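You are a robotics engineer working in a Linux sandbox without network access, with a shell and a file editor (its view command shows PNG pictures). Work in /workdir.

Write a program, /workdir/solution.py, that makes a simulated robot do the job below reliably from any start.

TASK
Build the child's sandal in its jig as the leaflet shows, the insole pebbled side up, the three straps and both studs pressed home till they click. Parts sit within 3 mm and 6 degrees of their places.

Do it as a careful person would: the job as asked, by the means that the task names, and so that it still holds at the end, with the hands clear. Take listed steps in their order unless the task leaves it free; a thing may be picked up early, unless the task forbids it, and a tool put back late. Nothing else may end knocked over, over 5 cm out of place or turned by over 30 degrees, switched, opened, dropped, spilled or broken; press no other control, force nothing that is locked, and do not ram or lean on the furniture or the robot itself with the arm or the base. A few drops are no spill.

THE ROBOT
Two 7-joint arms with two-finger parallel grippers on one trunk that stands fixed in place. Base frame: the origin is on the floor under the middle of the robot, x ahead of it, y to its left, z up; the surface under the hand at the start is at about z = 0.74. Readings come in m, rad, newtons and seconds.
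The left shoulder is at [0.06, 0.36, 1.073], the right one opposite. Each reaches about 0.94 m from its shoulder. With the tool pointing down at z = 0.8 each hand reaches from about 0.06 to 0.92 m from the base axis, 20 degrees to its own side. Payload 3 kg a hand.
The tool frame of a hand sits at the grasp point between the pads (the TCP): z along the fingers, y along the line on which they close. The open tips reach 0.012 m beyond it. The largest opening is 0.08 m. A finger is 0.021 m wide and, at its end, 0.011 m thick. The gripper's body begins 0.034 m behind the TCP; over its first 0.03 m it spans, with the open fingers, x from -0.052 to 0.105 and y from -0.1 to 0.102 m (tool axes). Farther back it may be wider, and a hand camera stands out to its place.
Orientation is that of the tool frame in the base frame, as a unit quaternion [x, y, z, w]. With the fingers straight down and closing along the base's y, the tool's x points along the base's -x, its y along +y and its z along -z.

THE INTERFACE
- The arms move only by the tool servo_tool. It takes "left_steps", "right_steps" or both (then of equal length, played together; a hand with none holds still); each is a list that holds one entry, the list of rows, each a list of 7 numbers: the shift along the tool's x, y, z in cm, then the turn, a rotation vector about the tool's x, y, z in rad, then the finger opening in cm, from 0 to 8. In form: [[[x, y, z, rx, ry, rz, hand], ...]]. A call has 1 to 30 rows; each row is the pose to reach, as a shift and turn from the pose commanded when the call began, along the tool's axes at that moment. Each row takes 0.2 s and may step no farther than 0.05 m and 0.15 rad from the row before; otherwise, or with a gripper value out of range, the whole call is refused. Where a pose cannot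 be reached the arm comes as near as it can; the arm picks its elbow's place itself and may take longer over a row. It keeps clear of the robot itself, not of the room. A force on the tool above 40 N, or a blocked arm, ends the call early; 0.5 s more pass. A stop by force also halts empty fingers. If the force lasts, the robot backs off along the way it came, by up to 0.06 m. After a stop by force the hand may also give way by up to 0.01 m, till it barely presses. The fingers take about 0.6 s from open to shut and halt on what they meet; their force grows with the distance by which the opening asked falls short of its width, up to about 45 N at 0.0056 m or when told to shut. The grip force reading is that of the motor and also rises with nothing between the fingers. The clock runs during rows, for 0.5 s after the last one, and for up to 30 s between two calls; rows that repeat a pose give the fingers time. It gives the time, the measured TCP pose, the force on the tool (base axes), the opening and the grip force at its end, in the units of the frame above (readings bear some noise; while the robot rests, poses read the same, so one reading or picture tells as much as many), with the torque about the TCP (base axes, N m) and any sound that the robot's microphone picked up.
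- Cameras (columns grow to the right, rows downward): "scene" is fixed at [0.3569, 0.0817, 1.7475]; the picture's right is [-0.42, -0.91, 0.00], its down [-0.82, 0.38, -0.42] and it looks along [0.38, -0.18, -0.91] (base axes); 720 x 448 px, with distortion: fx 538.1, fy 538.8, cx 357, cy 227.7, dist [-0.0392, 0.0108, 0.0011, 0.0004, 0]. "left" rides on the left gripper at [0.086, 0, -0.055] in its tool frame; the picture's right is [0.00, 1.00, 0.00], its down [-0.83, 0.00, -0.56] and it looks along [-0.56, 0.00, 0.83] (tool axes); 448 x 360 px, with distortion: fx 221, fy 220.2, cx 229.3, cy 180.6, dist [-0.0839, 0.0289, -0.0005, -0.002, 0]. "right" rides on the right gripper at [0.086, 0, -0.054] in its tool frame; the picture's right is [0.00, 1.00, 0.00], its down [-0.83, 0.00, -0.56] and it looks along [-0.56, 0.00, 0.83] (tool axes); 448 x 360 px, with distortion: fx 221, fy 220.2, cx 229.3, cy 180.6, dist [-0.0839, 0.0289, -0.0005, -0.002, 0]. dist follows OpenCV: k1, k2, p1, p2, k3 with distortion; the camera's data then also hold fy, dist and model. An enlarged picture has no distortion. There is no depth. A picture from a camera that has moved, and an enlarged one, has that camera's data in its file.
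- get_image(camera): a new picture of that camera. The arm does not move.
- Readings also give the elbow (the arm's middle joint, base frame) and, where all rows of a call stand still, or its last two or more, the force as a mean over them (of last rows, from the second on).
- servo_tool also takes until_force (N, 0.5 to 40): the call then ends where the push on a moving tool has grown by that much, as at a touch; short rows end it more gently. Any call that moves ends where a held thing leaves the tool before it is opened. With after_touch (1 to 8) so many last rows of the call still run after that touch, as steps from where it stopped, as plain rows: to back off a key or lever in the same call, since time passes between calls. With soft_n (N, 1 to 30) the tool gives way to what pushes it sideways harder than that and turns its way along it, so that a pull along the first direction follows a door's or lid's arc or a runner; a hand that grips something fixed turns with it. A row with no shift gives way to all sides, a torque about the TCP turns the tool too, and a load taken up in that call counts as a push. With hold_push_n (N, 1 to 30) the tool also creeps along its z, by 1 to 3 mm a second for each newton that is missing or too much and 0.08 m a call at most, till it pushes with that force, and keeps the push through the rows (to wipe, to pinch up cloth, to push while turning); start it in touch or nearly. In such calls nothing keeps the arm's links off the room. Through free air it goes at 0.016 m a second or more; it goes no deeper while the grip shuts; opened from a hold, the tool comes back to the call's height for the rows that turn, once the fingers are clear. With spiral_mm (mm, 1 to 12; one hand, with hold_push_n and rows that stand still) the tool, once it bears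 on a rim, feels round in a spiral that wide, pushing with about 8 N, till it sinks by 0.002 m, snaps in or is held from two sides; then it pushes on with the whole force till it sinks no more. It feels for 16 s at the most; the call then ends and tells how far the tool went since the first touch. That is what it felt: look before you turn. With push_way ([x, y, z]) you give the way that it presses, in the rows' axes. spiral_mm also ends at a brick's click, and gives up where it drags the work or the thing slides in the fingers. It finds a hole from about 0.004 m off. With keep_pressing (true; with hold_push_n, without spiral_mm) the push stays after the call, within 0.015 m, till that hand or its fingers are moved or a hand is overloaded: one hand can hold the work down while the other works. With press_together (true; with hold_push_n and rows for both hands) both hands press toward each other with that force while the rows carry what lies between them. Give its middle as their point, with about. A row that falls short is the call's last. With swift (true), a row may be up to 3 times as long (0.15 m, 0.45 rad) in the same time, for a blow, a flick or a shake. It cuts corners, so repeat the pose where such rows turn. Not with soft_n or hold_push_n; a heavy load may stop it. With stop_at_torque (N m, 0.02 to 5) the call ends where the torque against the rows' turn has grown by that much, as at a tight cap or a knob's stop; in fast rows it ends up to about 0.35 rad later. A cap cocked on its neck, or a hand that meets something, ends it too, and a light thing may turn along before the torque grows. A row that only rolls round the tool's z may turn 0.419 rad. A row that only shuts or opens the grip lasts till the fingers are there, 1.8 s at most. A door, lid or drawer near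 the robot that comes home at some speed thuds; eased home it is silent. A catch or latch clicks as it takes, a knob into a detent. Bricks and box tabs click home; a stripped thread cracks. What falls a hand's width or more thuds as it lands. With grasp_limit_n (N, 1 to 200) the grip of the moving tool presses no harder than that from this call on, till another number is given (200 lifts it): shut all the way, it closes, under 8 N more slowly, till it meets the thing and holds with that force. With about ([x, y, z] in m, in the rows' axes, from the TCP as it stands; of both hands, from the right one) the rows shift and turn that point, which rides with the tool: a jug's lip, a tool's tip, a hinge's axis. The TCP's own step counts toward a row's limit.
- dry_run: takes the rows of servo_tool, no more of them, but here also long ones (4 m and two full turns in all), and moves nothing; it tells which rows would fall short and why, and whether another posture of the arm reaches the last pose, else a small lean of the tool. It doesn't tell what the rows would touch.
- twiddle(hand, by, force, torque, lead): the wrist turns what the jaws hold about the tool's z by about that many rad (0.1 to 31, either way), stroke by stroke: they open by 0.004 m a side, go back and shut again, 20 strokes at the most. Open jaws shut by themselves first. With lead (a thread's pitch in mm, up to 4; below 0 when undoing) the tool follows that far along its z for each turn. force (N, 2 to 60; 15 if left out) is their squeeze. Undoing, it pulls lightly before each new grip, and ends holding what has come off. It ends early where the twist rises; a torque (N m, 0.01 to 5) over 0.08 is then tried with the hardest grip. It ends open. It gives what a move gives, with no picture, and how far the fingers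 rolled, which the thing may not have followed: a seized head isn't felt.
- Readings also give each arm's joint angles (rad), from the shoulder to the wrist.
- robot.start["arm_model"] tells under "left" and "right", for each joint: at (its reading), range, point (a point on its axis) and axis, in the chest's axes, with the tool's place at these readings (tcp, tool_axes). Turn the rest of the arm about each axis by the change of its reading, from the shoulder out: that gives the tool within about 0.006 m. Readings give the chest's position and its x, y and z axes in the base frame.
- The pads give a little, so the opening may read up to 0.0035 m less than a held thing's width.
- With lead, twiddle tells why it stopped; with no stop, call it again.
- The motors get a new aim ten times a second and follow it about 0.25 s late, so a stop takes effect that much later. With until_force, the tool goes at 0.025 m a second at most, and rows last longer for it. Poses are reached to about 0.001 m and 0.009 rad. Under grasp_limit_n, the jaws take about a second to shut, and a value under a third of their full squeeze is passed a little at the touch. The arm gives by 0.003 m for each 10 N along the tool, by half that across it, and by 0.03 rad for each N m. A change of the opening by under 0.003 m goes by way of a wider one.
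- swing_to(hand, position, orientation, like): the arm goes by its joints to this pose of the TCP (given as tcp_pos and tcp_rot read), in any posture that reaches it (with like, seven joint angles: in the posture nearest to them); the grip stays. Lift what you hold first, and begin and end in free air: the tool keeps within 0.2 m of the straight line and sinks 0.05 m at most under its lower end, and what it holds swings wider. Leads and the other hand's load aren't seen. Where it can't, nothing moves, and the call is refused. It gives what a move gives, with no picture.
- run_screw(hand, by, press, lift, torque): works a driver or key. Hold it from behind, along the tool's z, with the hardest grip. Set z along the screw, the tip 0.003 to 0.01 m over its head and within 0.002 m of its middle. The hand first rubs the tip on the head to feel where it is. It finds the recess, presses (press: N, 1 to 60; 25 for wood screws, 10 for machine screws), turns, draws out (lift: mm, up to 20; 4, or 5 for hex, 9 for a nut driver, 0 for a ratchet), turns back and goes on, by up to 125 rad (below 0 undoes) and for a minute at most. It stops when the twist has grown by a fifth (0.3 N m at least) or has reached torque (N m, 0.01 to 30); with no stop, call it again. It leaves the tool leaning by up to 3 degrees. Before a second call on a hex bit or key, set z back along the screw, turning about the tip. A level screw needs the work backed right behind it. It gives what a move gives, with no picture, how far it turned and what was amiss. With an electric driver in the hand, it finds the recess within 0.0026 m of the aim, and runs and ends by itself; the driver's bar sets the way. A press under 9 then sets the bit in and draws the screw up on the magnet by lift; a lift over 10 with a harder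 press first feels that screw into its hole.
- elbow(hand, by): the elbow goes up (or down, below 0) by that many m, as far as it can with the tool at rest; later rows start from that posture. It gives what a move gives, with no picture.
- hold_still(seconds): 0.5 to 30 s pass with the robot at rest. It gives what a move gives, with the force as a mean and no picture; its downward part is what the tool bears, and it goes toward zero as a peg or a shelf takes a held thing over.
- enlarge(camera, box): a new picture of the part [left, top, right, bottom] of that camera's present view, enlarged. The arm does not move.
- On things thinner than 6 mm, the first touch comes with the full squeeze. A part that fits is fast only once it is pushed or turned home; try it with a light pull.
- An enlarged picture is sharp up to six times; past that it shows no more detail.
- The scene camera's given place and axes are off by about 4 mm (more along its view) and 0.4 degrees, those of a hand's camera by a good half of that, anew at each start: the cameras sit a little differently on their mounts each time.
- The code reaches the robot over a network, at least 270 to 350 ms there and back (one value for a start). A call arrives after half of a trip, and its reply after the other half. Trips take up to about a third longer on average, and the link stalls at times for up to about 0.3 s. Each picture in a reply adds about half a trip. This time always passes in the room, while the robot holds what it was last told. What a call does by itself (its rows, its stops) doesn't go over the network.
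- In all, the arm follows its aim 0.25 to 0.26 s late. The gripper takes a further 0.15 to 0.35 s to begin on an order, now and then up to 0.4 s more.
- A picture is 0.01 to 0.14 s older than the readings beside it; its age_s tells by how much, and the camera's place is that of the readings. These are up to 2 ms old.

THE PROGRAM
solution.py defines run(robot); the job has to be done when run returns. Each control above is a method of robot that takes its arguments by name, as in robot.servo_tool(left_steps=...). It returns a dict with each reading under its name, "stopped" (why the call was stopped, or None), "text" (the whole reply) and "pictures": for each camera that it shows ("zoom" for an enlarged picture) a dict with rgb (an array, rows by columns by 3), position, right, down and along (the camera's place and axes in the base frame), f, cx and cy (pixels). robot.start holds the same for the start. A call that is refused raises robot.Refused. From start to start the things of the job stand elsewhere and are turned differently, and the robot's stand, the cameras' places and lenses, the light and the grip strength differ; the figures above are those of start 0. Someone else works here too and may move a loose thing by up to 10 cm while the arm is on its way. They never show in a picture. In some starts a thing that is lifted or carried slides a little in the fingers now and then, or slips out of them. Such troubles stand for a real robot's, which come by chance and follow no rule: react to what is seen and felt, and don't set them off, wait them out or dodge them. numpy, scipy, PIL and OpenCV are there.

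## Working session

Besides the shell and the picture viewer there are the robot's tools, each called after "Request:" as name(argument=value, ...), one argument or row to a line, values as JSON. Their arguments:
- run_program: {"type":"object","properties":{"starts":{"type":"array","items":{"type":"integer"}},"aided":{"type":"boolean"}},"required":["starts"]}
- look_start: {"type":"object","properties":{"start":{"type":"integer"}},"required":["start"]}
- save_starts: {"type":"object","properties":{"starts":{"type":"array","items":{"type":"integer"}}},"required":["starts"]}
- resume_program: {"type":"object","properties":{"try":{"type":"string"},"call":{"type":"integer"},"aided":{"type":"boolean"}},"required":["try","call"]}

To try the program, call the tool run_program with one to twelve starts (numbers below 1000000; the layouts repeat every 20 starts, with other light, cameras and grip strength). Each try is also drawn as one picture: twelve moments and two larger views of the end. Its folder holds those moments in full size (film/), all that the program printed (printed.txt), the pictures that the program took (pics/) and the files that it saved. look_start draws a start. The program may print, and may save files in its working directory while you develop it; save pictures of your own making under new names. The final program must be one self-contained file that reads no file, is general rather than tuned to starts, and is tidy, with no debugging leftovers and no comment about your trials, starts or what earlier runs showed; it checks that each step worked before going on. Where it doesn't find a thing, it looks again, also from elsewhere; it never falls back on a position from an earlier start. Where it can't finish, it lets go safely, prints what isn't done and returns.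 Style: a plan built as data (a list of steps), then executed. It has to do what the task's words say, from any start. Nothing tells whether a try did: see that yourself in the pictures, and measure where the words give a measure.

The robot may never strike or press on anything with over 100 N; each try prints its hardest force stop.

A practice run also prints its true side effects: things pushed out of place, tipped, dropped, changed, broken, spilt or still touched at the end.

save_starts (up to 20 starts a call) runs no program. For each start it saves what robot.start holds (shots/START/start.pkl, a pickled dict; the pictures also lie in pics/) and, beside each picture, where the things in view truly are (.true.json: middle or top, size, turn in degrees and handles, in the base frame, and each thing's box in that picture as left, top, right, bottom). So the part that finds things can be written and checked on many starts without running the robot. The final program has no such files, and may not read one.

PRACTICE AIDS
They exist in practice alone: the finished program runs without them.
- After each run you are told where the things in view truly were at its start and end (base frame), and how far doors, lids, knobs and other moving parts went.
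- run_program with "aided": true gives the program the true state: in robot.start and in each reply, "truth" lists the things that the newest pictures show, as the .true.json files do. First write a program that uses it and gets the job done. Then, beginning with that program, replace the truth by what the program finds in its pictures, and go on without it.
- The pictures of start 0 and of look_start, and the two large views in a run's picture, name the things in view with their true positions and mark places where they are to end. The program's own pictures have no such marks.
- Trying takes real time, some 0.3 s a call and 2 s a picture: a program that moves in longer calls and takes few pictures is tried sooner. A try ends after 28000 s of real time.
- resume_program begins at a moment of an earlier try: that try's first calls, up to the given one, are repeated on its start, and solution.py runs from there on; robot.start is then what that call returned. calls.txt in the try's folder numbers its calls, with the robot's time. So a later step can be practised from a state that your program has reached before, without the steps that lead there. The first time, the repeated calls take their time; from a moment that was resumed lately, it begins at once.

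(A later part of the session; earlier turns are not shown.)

View /workdir/pics/m.png

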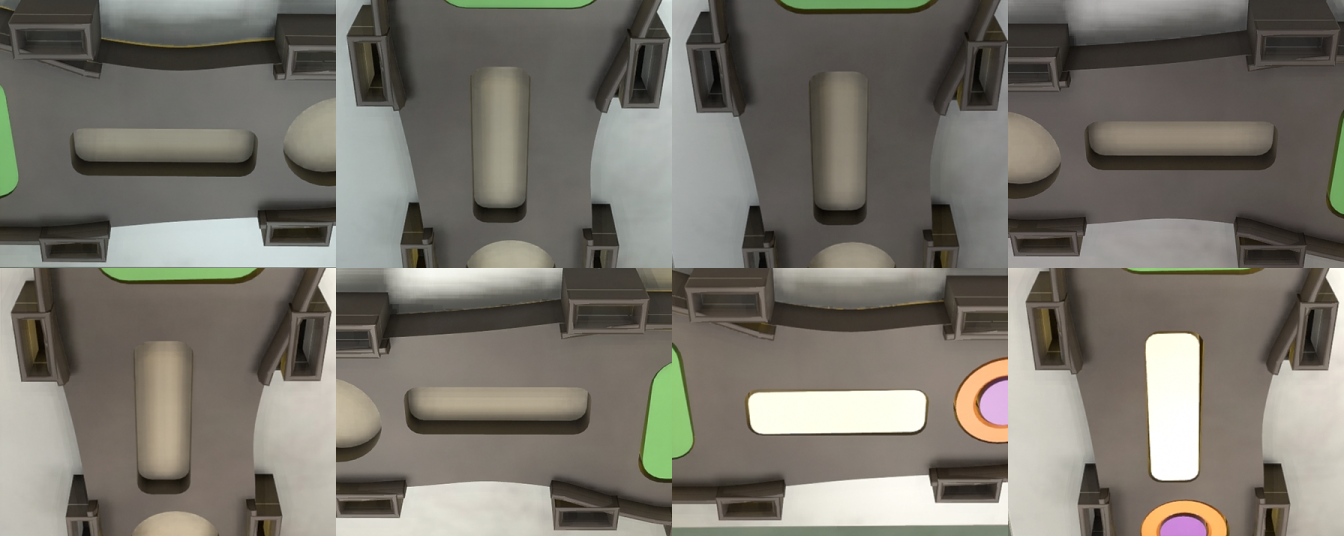

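```bash
cd /workdir && ls && wc -l src/*.py && cat src/70_building.py
```

```text
dev
dev.txt
mk.sh
mont.py
pics
runs
sheet.py
shots
solution.py
src
start0
tab.py
   81 src/10_geometry.py
  259 src/20_shapes.py
  382 src/30_vision.py
  161 src/40_arms.py
  304 src/50_planning.py
  229 src/60_bench.py
  388 src/70_building.py
   43 src/80_plan.py
 1847 total


# ---------------------------------------------------------------- building

@dataclass
class Seat:
    """How a part goes in. It meets the mouth `entry` above its place and is guided over the next
    `lead_in`. It may be let go `proud` above its place, or is pushed till it `clicks`."""
    entry: float
    lead_in: float = 0.0
    proud: float = 1.0
    clicks: bool = False


@dataclass
class Fitting:
    """A step that sets a part on a base; `place` is its pose there."""
    part: str
    base: str
    place: np.ndarray
    seat: Seat


@dataclass
class Check:
    """A step that makes sure that some parts are still in their places."""
    parts: tuple


@dataclass
class Load:
    """A part in the fingers: its pose in the tool frame, the grasp, and where it was taken from."""
    name: str
    held: np.ndarray
    grasp: Grasp
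    source: np.ndarray

    @property
    def kind(self):
        return KINDS[self.name]


SQUEEZE, BLOCKED, SEATING, CLICKING = 40, 4.5, 9.0, 30.0
GIVE_ALONG, GIVE_ACROSS = 0.3, 0.15
ATTEMPTS = 12
UNTURNED, TURNED = (3, 3, 3, 0.005, 0.005, 0.005), (3, 3, 3, 3, 3, 3)
ON_SIDE = turn(Y, 90)
OTHER_RESTS = {"heel strap": (turn(Y, -45), ON_SIDE), "shank": (turn(X, 90),),
               **dict.fromkeys(("ring", "core", "toe strap", "instep strap", "pink stud", "yellow stud"),
                               (ON_SIDE,))}
PRESS_POINTS = {
    "sole": [(-70, 0, BED), (70, -3, BED)],
    "cushion": [(0, 0, INSERT)], "shank": [(-14, 0, INSERT), (14, 0, INSERT)],
    "ring": [(0, 0, INSERT)], "core": [(0, 0, INSERT)],
    "insole": [(-60, 0, 7.2), (0, 3, 7.2), (60, -2, 7.2)],
    "toe strap": [(0, 0, POST_FOOT["toe strap"] + 7)],
    "instep strap": [(0, 0, POST_FOOT["instep strap"] + 7)],
    "heel strap": [(0, 31, 36.4), (0, -31, 36.4)],
    "pink stud": [(0, 0, 13)], "yellow stud": [(0, 0, 13)],
}


class Builder:
    """Carries out steps, checking each."""

    def __init__(self, robot):
        self.bench = Bench(robot)
        self.done, self.clicks = {}, dict.fromkeys(PARTS, 0)

    def goal(self, step):
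        return self.bench.places[step.base] @ step.place

    # ------------------------------------------------------------ taking and letting go

    def pick(self, name, carry):
        bench, hand, kind = self.bench, carry.hand, KINDS[name]
        at, width = bench.places[name], carry.grasp.width
        target = at @ carry.grasp.tool
        across = (target @ turn(X, -carry.grasp.skew))[:3, 1]
        upward = unit(Z - across[2] * across)
        bench.travel(hand, target)
        hand.set_fingers(width + 2 * carry.gap)
        view = hand.look(bench.centre(name), kind.mesh.radius + 14)
        fit = refine(kind, at, [view], bench.shapes(name), SLIDING)
        distance, turned = mismatch(kind, fit.pose, at)
        if fit.grades[0] is not None and (fit.grade < LIKELY or distance > 1.8 or turned > 4):
            raise Trouble(f"the {name} has moved")
        bench.snags += [target, target @ turn(Z, 180)]
        if abs(across[2]) > 0.03:
            hand.move(pose(upward * (hand.aim - target)[2, 3] / upward[2]) @ target)
        if hand.feel(pose(12 * upward) @ target, 8, step=5) or hand.feel(target, 5, step=1.5):
            if (hand.tool - target)[2, 3] > 2:
                raise Trouble(f"the fingers met something by the {name}")
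            hand.move(shift(z=0.4) @ hand.aim)
        hand.set_fingers(0, grasp_limit_n=SQUEEZE)
        if not carry.grasp.holds(hand.opening):
            hand.set_fingers(width + 2 * carry.gap)
            raise Trouble(f"the fingers did not close on the {name}")
        del bench.snags[-2:]
        hand.load = Load(name, inv(hand.tool) @ bench.places.pop(name), carry.grasp, at)
        hand.move(shift(z=15) @ hand.aim, step=4)

    def check_load(self, hand):
        """Measures how the part sits in the fingers. One camera tells little about depth, so of
        the poses along its line of sight this takes the one nearest to a slide straight down."""
        load, kind = hand.load, hand.load.kind
        if not load.grasp.holds(hand.opening):
            raise Trouble(f"the {load.name} slipped out of the fingers")
        view = hand.look(apply(hand.tool @ load.held, kind.mesh.centre), kind.mesh.radius + 14)
        at = view.tool @ load.held
        fit = best_of(*(refine(kind, shift(z=-slide) @ at, [view], (), UNTURNED, FINE)
                        for slide in (0, 3.5, 7)))
        turned = refine(kind, fit.pose, [view], (), TURNED, COARSE[1:] if fit.grade < SURE else FINE)
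        self.note("hold", fit.grade, turned.grade, mismatch(kind, turned.pose, at)[1])
        fit = turned if turned.grade > fit.grade + 0.05 else fit
        if fit.grade < LIKELY:
            raise Trouble(f"the {load.name} is not as it should be in the fingers")
        grip = apply(load.grasp.tool, 8 * Z)
        moved, ray = apply(fit.pose, grip) - apply(at, grip), unit(apply(at, grip) - view.eye)
        weights = ray * (2, 2, 0.15)
        depth = -(weights @ moved) / (weights @ ray + (kind.mesh.radius / 70) ** 2)
        load.held = inv(view.tool) @ pose(depth * ray) @ fit.pose
        load.held[1, 3] -= apply(load.held, grip)[1]

    def aim_load(self, hand, goal, proud):
        """The tool's pose that puts the load at its goal, and how far above that it must let go."""
        load = hand.load
        access = Access([hand], self.bench.relief(), [Grasp(inv(load.held), load.grasp.width)],
                        goal @ load.kind.twins(), -1.5, proud + 1.5)
        cost = access.cost.ravel() + 3 * (np.arange(access.cost.size) > 0)
        if not np.isfinite(cost.min()):
            raise Trouble(f"the {load.name} has slid too far in the fingers")
        return access.tools[cost.argmin(), 0], access.lift[cost.argmin(), 0]

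    def bring(self, hand, goal, seat):
        """Carries the load to just above the mouth of its place. Gives what aim_load gives."""
        self.bench.travel(hand, goal @ inv(hand.load.held))
        self.check_load(hand)
        tool, lift = self.aim_load(hand, goal, seat.proud)
        if np.linalg.norm(rotvec(tool @ inv(hand.aim))) > 0.06:
            self.bench.travel(hand, tool)
        if hand.feel(shift(z=max(seat.entry, lift) + 7) @ tool, 8, step=5):
            raise Trouble(f"the {hand.load.name} met something on its way down")
        self.check_load(hand)
        return self.aim_load(hand, tool @ hand.load.held, seat.proud)

    def release(self, hand, at, rise=0.5):
        """Takes the push off the load, opens just wide enough and rises."""
        give = hand.force * (GIVE_ACROSS, GIVE_ACROSS, GIVE_ALONG) * (hand.force[2] > 2)
        hand.move(pose(give + rise * Z) @ hand.aim, step=2)
        load, hand.load = hand.load, None
        self.bench.places[load.name] = at
        hand.set_fingers(hand.opening + 5.2)
        hand.move(shift(z=20) @ hand.aim, step=4)

    def set_down(self, hand, tool):
        """Lowers the load till it stands on something, and leaves it there."""
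        if not hand.feel(shift(z=4) @ tool, 6, step=3):
            hand.feel(shift(z=-2) @ tool, 3.5)
        self.release(hand, hand.tool @ hand.load.held)

    def put_aside(self, carry):
        hand, tool = carry.hand, carry.goal @ carry.grasp.tool
        if carry.grasp.slack:
            self.bench.travel(hand, tool)
        else:
            tool, lift = self.bring(hand, carry.goal, Seat(0, proud=DROP))
            tool = shift(z=lift) @ tool
        self.set_down(hand, tool)

    def make_safe(self):
        """Puts back what a hand still holds, or notes where a part was lost."""
        bench = self.bench
        for hand in bench.hands:
            for _ in range(3):
                load = hand.load
                if load and hand.opening < max(load.grasp.width - 8, 0.8):
                    height = hand.tool[2, 3] - (load.source @ load.grasp.tool)[2, 3]
                    bench.places[load.name], hand.load = shift(z=-height) @ hand.tool @ load.held, None
                elif load:
                    try:
                        bench.travel(hand, load.source @ load.grasp.tool)
                        self.set_down(hand, load.source @ load.grasp.tool)
                    except Trouble as trouble:
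                        print(f"While putting the {load.name} back, {trouble}.")

    # ------------------------------------------------------------ setting parts in

    def way_in(self, hand, seat):
        """The direction in which a blocked part has to move: with the push of a lead-in, or else
        away from the side on which it bears."""
        force, torque, load = hand.force, hand.torque, hand.load
        if seat.lead_in:
            return unit(force * (1, 1, 0))
        at = hand.tool @ load.held
        lever = apply(at, load.kind.mesh.centre) - hand.tool[:3, 3]
        bearing = np.cross(Z, torque - np.cross(lever, force))
        sides = bearing @ at[:3, :3] / np.ptp(load.kind.mesh.points, axis=0)
        return -unit(at[:3, :2] @ sides[:2] * (1, 1, 0))

    def find_mouth(self, hand, tool, seat, lift):
        """Feels for the way in, till the part is past the lead-in. Tells whether it got there."""
        aside, height = np.zeros(3), max(seat.entry, lift) + 1.5
        inside = max(seat.entry - seat.lead_in - 1.6, lift + 1.4)
        for _ in range(28):
            hand.move(pose(aside + height * Z) @ tool, step=1.5)
            reached = (hand.tool - tool)[2, 3]
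            self.note("mouth", height, reached, aside[:2], (hand.tool - tool)[:2, 3], hand.force, hand.torque)
            if reached < inside:
                return True
            if hand.force[2] > BLOCKED * (2 if seat.lead_in else 1):
                aside, height = 0.8 * aside + 0.65 * self.way_in(hand, seat), reached + 0.7
            else:
                aside, height = aside + 0.6 * GIVE_ACROSS * hand.force * (1, 1, 0), max(height - 2.2, lift)
        return False

    def push(self, hand, name, seat, depth):
        """Presses down by that depth and a little more, giving way to the sides. Stops at a firm
        push; for a part that has yet to click, at a hard one."""
        bottom = hand.tool[2, 3] - depth - (2 if seat.clicks else 0.6)
        for _ in range(14):
            limit = CLICKING if seat.clicks and not self.clicks[name] else SEATING
            if hand.tool[2, 3] < bottom or hand.force[2] > limit:
                break
            down = min(2.5, hand.tool[2, 3] - bottom + 0.5, 0.5 + GIVE_ALONG * (limit - hand.force[2]))
            heard = hand.clicks
            hand.move(pose(0.6 * GIVE_ACROSS * hand.force * (1, 1, 0) - down * Z) @ hand.aim, step=0.8)
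            self.clicks[name] += hand.clicks - heard
            self.note("push", hand.tool[2, 3] - bottom, hand.force, hand.torque, self.clicks[name])

    def insert(self, step, carry):
        hand, seat = carry.hand, step.seat
        tool, lift = self.bring(hand, carry.goal, seat)
        heard = hand.clicks
        inside = self.find_mouth(hand, tool, seat, lift)
        self.clicks[step.part] = hand.clicks - heard
        if seat.clicks and not inside:
            raise Trouble(f"the {step.part} found no way in")
        if inside and lift > 1 and not seat.clicks:
            hand.feel(shift(z=lift - 0.8) @ tool, 3)
        elif inside:
            self.push(hand, step.part, seat, (hand.tool - tool)[2, 3] - lift)
        self.release(hand, tool @ hand.load.held, 1.0 if lift > 1 else 0.5)

    def press(self, step):
        """Coaxes a part that is nearly in place: shut fingers draw it over and press it down."""
        bench, name, kind = self.bench, step.part, KINDS[step.part]
        at, goal = bench.places[name], self.goal(step)
        if kind.flips and at[2, 2] < 0:
            at = at @ kind.twins()[-1]
        points = np.array(PRESS_POINTS[name])
        point = points[np.argmax(apply(at, points)[:, 2] - apply(goal, points)[:, 2])]
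        taps = pinches((0, 0, 0), [turn(Z, azimuth) for azimuth in range(0, 360, 45)], 0, {0: 0})
        access = Access(bench.hands, bench.relief(name), taps, pose(apply(at, point))[None], 0, 1.5)
        if not np.isfinite(access.best.min()):
            raise Trouble(f"no finger can get at the {name}")
        number, tap = np.unravel_index(access.best.argmin(), access.best.shape)
        hand, tool = bench.hands[number], access.tools[0, tap]
        bench.travel(hand, tool)
        hand.set_fingers(0)
        if hand.feel(shift(z=10) @ tool, 6, step=5):
            raise Trouble(f"the fingers met something above the {name}")
        hand.feel(shift(z=-3) @ tool, 3.5)
        astray = apply(goal, kind.mesh.centre) - apply(at, kind.mesh.centre)
        if not step.seat.clicks:
            hand.move(shift(z=-1) @ hand.aim, pose(astray * (1.2, 1.2, 0) - 1.5 * Z) @ hand.aim, step=0.8)
        self.push(hand, name, step.seat, 3 + abs(astray[2]))
        hand.move(shift(z=25) @ hand.aim, step=4)

    # ------------------------------------------------------------ steps

    def free_spots(self, name):
        """Free, flat patches of the bench, some for each hand, where a part can be left for a
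        while. The long parts have room only where they lay at first."""
        bench, kind = self.bench, KINDS[name]
        if name in LONG_PARTS:
            return [bench.first_seen[name]]
        relief, room = bench.relief(name), int(kind.mesh.radius) + 18
        highest = relief.grown(room)
        lowest = cv2.erode(relief.maps[0], np.ones((2 * room - 24,) * 2, np.uint8))
        jig, spots = bench.places["jig"], []
        grid = np.stack(np.meshgrid(np.arange(room - 190, 121, 10), np.arange(-440, 441, 10), [0]), -1)
        grid = apply(jig, grid.reshape(-1, 3))
        cells = tuple((grid[:, :2] - Relief.CORNER).astype(int).T)
        grid[:, 2] = highest[cells]
        free = (highest[cells] - lowest[cells] < 1.5) & (grid[:, 2] < TABLE + BOARD + 2)
        crowding = relief.grown(room + 45)[cells] - grid[:, 2]
        ease = np.hypot(grid[:, 0] - 540, (np.abs(grid[:, 1]) - 200) / 2) + 2 * crowding
        for spot in grid[free][np.argsort(ease[free])]:
            beside = [other for other in spots if other[1] * spot[1] > 0]
            if len(beside) < 2 and all(np.linalg.norm(spot - other) > 130 for other in beside):
                spots.append(spot)
        return spots

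    def resting_poses(self, name):
        kind, relief, spots = KINDS[name], self.bench.relief(name), self.free_spots(name)
        swing = 360 // kind.turns if kind.turns and name not in LONG_PARTS else 45
        return sum((rest_at(kind, relief, spots, attitude) for attitude in OTHER_RESTS.get(name, ())),
                   rest_at(kind, relief, spots, np.eye(4), swing))

    def plan(self, step):
        """The part to move next and its carry. If no hand can take the step's part to its place,
        that is a loose part that is in the way, or the part itself, out into the open."""
        bench, name = self.bench, step.part

        def carry_without(*others):
            return plan_carry(bench.hands, bench.relief(name, *others), name, bench.places[name],
                              self.goal(step), step.seat.proud, lambda: self.resting_poses(name))

        carry = carry_without()
        if carry:
            return name, carry
        ends = np.array([bench.centre(name), self.goal(step)[:3, 3]])
        gaps = {other: np.linalg.norm(bench.centre(other) - ends, axis=1).min()
                for other in PARTS if other in bench.places and other not in (name, *self.done)}
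        near = [other for other in sorted(gaps, key=gaps.get)[:3] if gaps[other] < 200]
        for part in [*filter(carry_without, near), name, *near]:
            if part != name:
                bench.examine(part)
            spots = [spot for spot in self.free_spots(part)
                     if part == name or np.linalg.norm(spot - ends, axis=1).min() > 130]
            carry = plan_removal(bench.hands, bench.relief(part), part, bench.places[part], spots)
            if carry:
                return part, carry
        raise Trouble(f"no hand can take the {name} to its place")

    def offset(self, step):
        """Measures a part and its base. Gives how far the part is from its place. As it cannot
        sink into its base, a little of that is put down to the measurement."""
        bench, kind = self.bench, KINDS[step.part]
        bench.examine(step.part)
        if mismatch(kind, bench.places[step.part], self.goal(step))[0] < 12 and step.base != "jig":
            fit = refine(KINDS[step.base], bench.places[step.base], bench.views[step.part],
                         bench.shapes(step.base), (1, 1, 0.01, 0.005, 0.005, 0.1), FINE[1:])
            if fit.grade > LIKELY:
                bench.places[step.base] = fit.pose
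        at, goal = bench.places[step.part], self.goal(step)
        sunk = np.clip((apply(goal, kind.mesh.centre) - apply(at, kind.mesh.centre))[2], 0, 3)
        return mismatch(kind, shift(z=sunk) @ at, goal)

    def settle(self, step):
        """Notes a part as done: level and at its height, but where it was measured to the sides."""
        at, goal, kind = self.bench.places[step.part], self.goal(step), KINDS[step.part]
        twins = goal @ kind.twins()
        twin = twins[np.linalg.norm(rotvec(at @ inv(twins)), axis=1).argmin()]
        aside = (apply(at, kind.mesh.centre) - apply(goal, kind.mesh.centre)) * (1, 1, 0)
        spin = rotvec(at @ inv(twin)) * Z * bool(kind.turns)
        self.bench.places[step.part] = nudge(goal, np.r_[aside, spin], apply(goal, kind.mesh.centre))
        self.done[step.part] = step

    def fit(self, step):
        presses = 0
        for _ in range(ATTEMPTS):
            try:
                distance, turned = self.offset(step)
                fast = self.clicks[step.part] or not step.seat.clicks or presses > 1
                if distance < 2.0 and turned < 4 and fast:
                    self.settle(step)
                    return
                if distance < step.seat.entry + 1.5 and turned < 30 and presses < 2:
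                    presses += 1
                    self.press(step)
                    continue
                name, carry = self.plan(step)
                self.pick(name, carry)
                presses = 0
                if carry.final:
                    self.insert(step, carry)
                else:
                    self.put_aside(carry)
            except Trouble as trouble:
                print(f"{step.part}: {trouble}; looking again.")
                self.make_safe()
        raise Trouble(f"the {step.part} would not go in")

    def check(self, step):
        bench = self.bench
        views = bench.look_twice(bench.centre("sole") + 10 * Z, 115, distance=230)
        for name in step.parts:
            kind, at, others = KINDS[name], bench.places[name], bench.shapes(name)
            fit = fit_at_rest(kind, at, views, others, FINE)
            self.note("check", name, fit.grades, mismatch(kind, fit.pose, at))
            distance, turned = mismatch(kind, fit.pose, self.goal(self.done[name]))
            if fit.grade < LIKELY or distance > 2.2 or turned > 5:
                self.fit(self.done.pop(name))

    def note(self, *what):
        pass
```

```bash
cd /workdir && cat src/60_bench.py src/80_plan.py
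```

```text
# ---------------------------------------------------------------- keeping track of the bench

SURE, LIKELY = 0.5, 0.25
TRAVEL_HEIGHT, CARRY_HEIGHT, CLEARANCE = 85.0, 45.0, 15.0
BOARDS = {"strap board": (0, -220, 0), "sole board": (0, 225, 0)}
CALIBRATION = ((-90, 0, 220, 0), (0, 90, 370, 0), (90, 0, 220, 38), (0, -70, 190, -8),
               (-120, 0, 330, 38))
JIG_ENDS = ((-88, 0, 0), (88, 0, 0))
BARE_PLATE = [(x, y, 0) for x in (-100, -80, -60, 60, 80, 100) for y in (-56, 56)]
PARTS = tuple(GRASPS)


class Bench:
    """Where things are, and the moves and pictures that keep that up to date."""

    def __init__(self, robot):
        readings = dict(robot.start)
        self.hands = [Hand(robot, readings, side) for side in HANDS]
        self.active = list(self.hands)
        self.places, self.first_seen, self.views, self.snags = {}, {}, {}, []

    def shapes(self, *left_out):
        return [(KINDS[name].mesh, at) for name, at in self.places.items() if name not in left_out]

    def relief(self, *left_out):
        return Relief(self.shapes(*left_out), self.snags)

    def centre(self, name):
        return apply(self.places[name], KINDS[name].mesh.centre)

    # ------------------------------------------------------------ getting about

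    def raised(self, hand, tools, relief):
        """The poses, lifted as far as it takes for the hand and its load to pass over everything."""
        points = np.vstack([BODY_SKIN[::3], finger_points(min(hand.opening, hand.asked), 8)[::5]])
        if hand.load:
            points = np.vstack([points, apply(hand.load.held, hand.load.kind.mesh.cloud[:300])])
        floor = TABLE + (CARRY_HEIGHT if hand.load else TRAVEL_HEIGHT)
        lift = np.maximum(CLEARANCE - relief.headroom(tools, points, 18),
                          floor - apply(tools, points)[..., 2].min(1))
        tools = tools.copy()
        tools[:, 2, 3] += np.maximum(lift, 0)
        return tools

    def glide(self, hand, target, detour=True):
        """Goes up, and over to the lowest safe point above the target."""
        relief = self.relief()
        start, end = self.raised(hand, np.array([hand.aim, target]), relief)
        postures = hand.arm.solve(np.array([start, end]))[0]
        if np.abs(postures[0] - hand.posture).max() > 0.6:
            postures[0] = hand.posture
        path = hand.arm.forward(np.linspace(*postures, 40))[0]
        extra = max(0, (self.raised(hand, path, relief) - path)[:, 2, 3].max() - 4)
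        if extra > 70 and detour:
            self.glide(hand, hand.halfway, False)
            return self.glide(hand, target, False)
        start, high = shift(z=extra) @ start, shift(z=extra) @ end
        if start[2, 3] > hand.aim[2, 3] + 3:
            hand.move(start, step=25)
        if not hand.swing(high, postures[1]):
            if detour:
                self.glide(hand, hand.halfway, False)
                return self.glide(hand, target, False)
            hand.move(*(shift(z=extra + 10) @ path[::3]), high, step=30)
        if extra > 3 and hand.feel(end, 10, 5):
            raise Trouble(f"the {hand.side} hand met something")

    def travel(self, hand, target):
        """Like glide, once the other hand is out of the way."""
        for other in self.active:
            if other is not hand:
                self.glide(other, other.park)
        self.active = [hand]
        return self.glide(hand, target)

    # ------------------------------------------------------------ looking

    def vantage(self, point, distance, earlier=(), hands=None, name=None, pitches=(0, -20, 35)):
        """Brings a camera to a free, easy place to see a point from, unlike those of the earlier
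        views and with the named thing in plain sight. Gives the hand, if one can."""
        relief, choices = self.relief(), []
        marks = apply(self.places[name], KINDS[name].mesh.cloud[:25]) if name else point[None]
        slants = np.array([33, 22, 44, 54])
        for pitch, hand in itertools.product(pitches, hands or self.hands):
            if pitch != pitches[0] and min(choice[0] for choice in choices) < 7:
                break
            mount = hand.camera.stated_mount[:3, 3]
            tools = np.array([pose(point) @ turn(Z, azimuth) @ DOWN @ turn(Y, pitch)
                              @ pose(apply(turn(Y, -slant), -distance * Z) - mount)
                              for azimuth in range(0, 360, 30) for slant in slants])
            tools = self.raised(hand, tools, relief)
            postures, strain = hand.arm.solve(tools)
            eyes = apply(tools, mount[None])[:, 0]
            cost = strain + 3 * np.linalg.norm(eyes - point, axis=1) / distance
            cost += np.tile(np.abs(slants - pitch - 33) / 12, 12) + 1.5 * (hand not in self.active)
            cost += 0.25 * np.abs(postures - hand.posture).max(1)
            for view in earlier:
                cost += np.clip(90 - angle(tools[:, :3, 1], view.tool[:3, 1]), 0, 90) / 22
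            for k in np.argsort(cost)[:12]:
                hidden = np.zeros(len(marks), bool)
                for mesh, at in self.shapes(name) if name else ():
                    hidden |= mesh.hides(apply(inv(at), eyes[k]), apply(inv(at), marks), 1.5)
                choices.append((cost[k] + 5 * hidden.mean(), hand, tools[k]))
        cost, hand, tool = min(choices, key=lambda choice: choice[0])
        if not np.isfinite(cost):
            return None
        self.travel(hand, tool)
        if hand.asked < 70:
            hand.set_fingers(80)
        return hand

    def look_twice(self, point, radius, earlier=(), name=None, distance=None):
        views = list(earlier)
        for _ in range(2):
            hand = self.vantage(point, distance or 160 + radius, views, name=name)
            views += [hand.look(point, radius)] if hand else []
        return views[len(earlier):]

    def supported(self, name, at, relief):
        """Whether a thing at this pose rests on something, and not inside the table."""
        points = KINDS[name].mesh.points
        return (apply(at, points)[:, 2].min() > TABLE - 3
                and relief.headroom(at[None], np.vstack([points, KINDS[name].mesh.cloud]), 3)[0] < 4)

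    def sightings(self, name, views, rejected=()):
        """Fits of a thing at the likely places in the views, the best first."""
        kind, others, relief = KINDS[name], self.shapes(name), self.relief(name)
        covered = self.shapes(name, *BOARDS) if kind.colour in ("grey", "steel", "black") else []
        guesses, fits = [], []
        for spot in likely_spots(kind, views, covered):
            showing = [v for v in views if v.inside(v.project(spot), 10)
                       and v.unhidden(spot[None], ())[0]]
            showing = sorted(showing, key=lambda view: pixel_size(view, spot))[:3]
            if showing and all(np.linalg.norm((spot - r)[:2]) > 20 for r in rejected):
                score = silhouette_search(kind, showing, spot, False, 1)[0][0]
                guesses.append((score * min(1, 0.7 * len(showing)), spot, showing))
        guesses.sort(key=lambda guess: -guess[0])
        for rank, tumbled in ((0, False), (1, False), (0, True), (2, False), (1, True), (3, False)):
            if rank < len(guesses) and all(fit.grade < SURE for fit in fits):
                _, spot, showing = guesses[rank]
                fit = recognise(kind, showing, spot, others, tumbled)
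                if self.supported(name, fit.pose, relief):
                    fits.append(fit)
        return sorted(fits, key=lambda fit: -fit.grade)

    def find_jig(self):
        """Finds the jig and the leaflet behind it, and measures both cameras' mounts on the jig."""
        jig, views, fits = KINDS["jig"], [], []
        for x, y in ((480, 170), (580, 230), (400, 300)):
            for hand, side in zip(self.hands, (1, -1)):
                self.glide(hand, shift(x, side * y, 1040) @ turn(Z, -15 * side) @ DOWN)
                views.append(hand.look())
            fits = [fit for fit in self.sightings("jig", views) if fit.grade > LIKELY]
            if fits:
                break
        if not fits:
            raise Trouble("the jig is not in sight")
        self.places["jig"] = fits[0].pose
        behind = self.centre("jig") + (290, 0, 120)
        self.places["leaflet"] = recognise(KINDS["leaflet"], views, behind).pose
        for hand in self.hands:
            views = []
            for x, y, distance, pitch in CALIBRATION:
                if self.vantage(self.centre("jig") + (x, y, 0), distance, views[-4:], [hand], pitches=[pitch]):
                    views += [hand.look(end, 50) for end in apply(self.places["jig"], JIG_ENDS)]
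            starts = [self.places["jig"] @ turn(Z, a) for a in (0, 180)]
            start = max((fit_at_rest(jig, at, views[2::3]) for at in starts), key=lambda f: f.grade)
            fit = refine(jig, start.pose, views, (), SLIDING, COARSE + FINE[2:], hand.camera)
            if np.median([grade or 0 for grade in fit.grades]) < SURE:
                raise Trouble(f"the {hand.side} camera shows no clear jig")
            self.places["jig"] = fit.pose
            hand.camera.balance(views, apply(fit.pose, BARE_PLATE))

    def survey(self):
        """Finds the boards and, roughly, every part."""
        jig, views, doubtful = self.places["jig"], [], []
        for x, y in ((-80, -260), (130, -260), (20, 0), (0, 225))[::-1 if self.active[0].side == "left" else 1]:
            views += self.look_twice(apply(jig, (x, y, 0)), 230, distance=320)
        for name, place in BOARDS.items():
            spot = apply(jig, place)
            near = sorted(views, key=lambda view: np.linalg.norm(view.project(spot) - view.size / 2))
            self.places[name] = recognise(KINDS[name], near[:4], spot).pose
        for name in PARTS:
            fits = self.sightings(name, views)
            if fits and fits[0].grade > LIKELY:
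                self.places[name] = fits[0].pose
            if not fits or fits[0].grade < SURE:
                doubtful.append(name)
        for name in doubtful:
            self.examine(name)

    def measure(self, name, earlier=()):
        """Fits a thing to two close pictures of its last known place. Tells whether it is there."""
        kind, others = KINDS[name], self.shapes(name)
        views = self.look_twice(self.centre(name), kind.mesh.radius + 14, earlier, name=name)
        self.views[name] = views
        if not views:
            return False
        fit = fit_at_rest(kind, self.places[name], views, others)
        for tumbled in (False, True):
            if fit.grade < SURE + 0.15 or not (fit.level or tumbled):
                fit = best_of(fit, recognise(kind, views, self.centre(name), others, tumbled))
        there = fit.grade >= SURE and self.supported(name, fit.pose, self.relief(name))
        if there:
            self.places[name] = fit.pose
            self.first_seen.setdefault(name, self.centre(name))
        return there

    def examine(self, name):
        """Measures a thing; if it isn't where it was, searches ever more of the bench for it."""
        if name in self.places and (self.measure(name) or self.measure(name, self.views[name])):
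            return
        jig = self.places["jig"]
        areas = [self.centre(name)] if name in self.places else []
        areas += [apply(jig, (x, y, 0)) for x, y in (
            (0, 0), (-80, -260), (130, -260), (0, 225), (0, -450), (-130, 0), (150, 330), (-100, 380))]
        rejected = []
        self.places.pop(name, None)
        for area in areas:
            for fit in self.sightings(name, self.look_twice(area, 220, distance=300), rejected)[:2]:
                if fit.grade > LIKELY:
                    self.places[name] = fit.pose
                    if self.measure(name):
                        return
                    rejected.append(self.centre(name))
                    del self.places[name]
        raise Trouble(f"the {name} is nowhere in sight")


# ---------------------------------------------------------------- the job

POCKET = Seat(entry=BED - POCKET_FLOOR, proud=11)
SOCKET = Seat(entry=TAB, lead_in=3.5, clicks=True)
POST = Seat(entry=7, lead_in=2, clicks=True)

PLAN = [
    Fitting("sole", "jig", shift(), Seat(entry=10, lead_in=4)),
    Fitting("cushion", "sole", shift(*POCKETS["cushion"], POCKET_FLOOR), POCKET),
    Fitting("shank", "sole", shift(*POCKETS["shank"], POCKET_FLOOR), POCKET),
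    Fitting("ring", "sole", shift(*POCKETS["ring"], POCKET_FLOOR), POCKET),
    Fitting("core", "ring", shift(), POCKET),
    Check(("cushion", "shank", "ring", "core")),
    Fitting("insole", "sole", shift(z=BED), Seat(entry=RIM - BED, proud=3)),
    Fitting("toe strap", "sole", shift(*SOCKETS["toe strap"], RIM), SOCKET),
    Fitting("instep strap", "sole", shift(*SOCKETS["instep strap"], RIM), SOCKET),
    Fitting("heel strap", "sole", shift(*SOCKETS["heel strap"], RIM), SOCKET),
    Fitting("pink stud", "toe strap", shift(z=POST_FOOT["toe strap"]), POST),
    Fitting("yellow stud", "instep strap", shift(z=POST_FOOT["instep strap"]), POST),
    Check(("sole", "insole", "toe strap", "instep strap", "heel strap", "pink stud", "yellow stud")),
]


def run(robot):
    builder = Builder(robot)
    bench = builder.bench
    try:
        bench.find_jig()
        bench.survey()
        for step in PLAN:
            if isinstance(step, Fitting):
                builder.fit(step)
            else:
                builder.check(step)
        print("The sandal is built.")
    except Trouble as trouble:
        missing = [step.part for step in PLAN
                   if isinstance(step, Fitting) and step.part not in builder.done]
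        print(f"Stopped, because {trouble}. Not done: {', '.join(missing)}.")
    for hand in bench.active:
        bench.glide(hand, hand.park)
```

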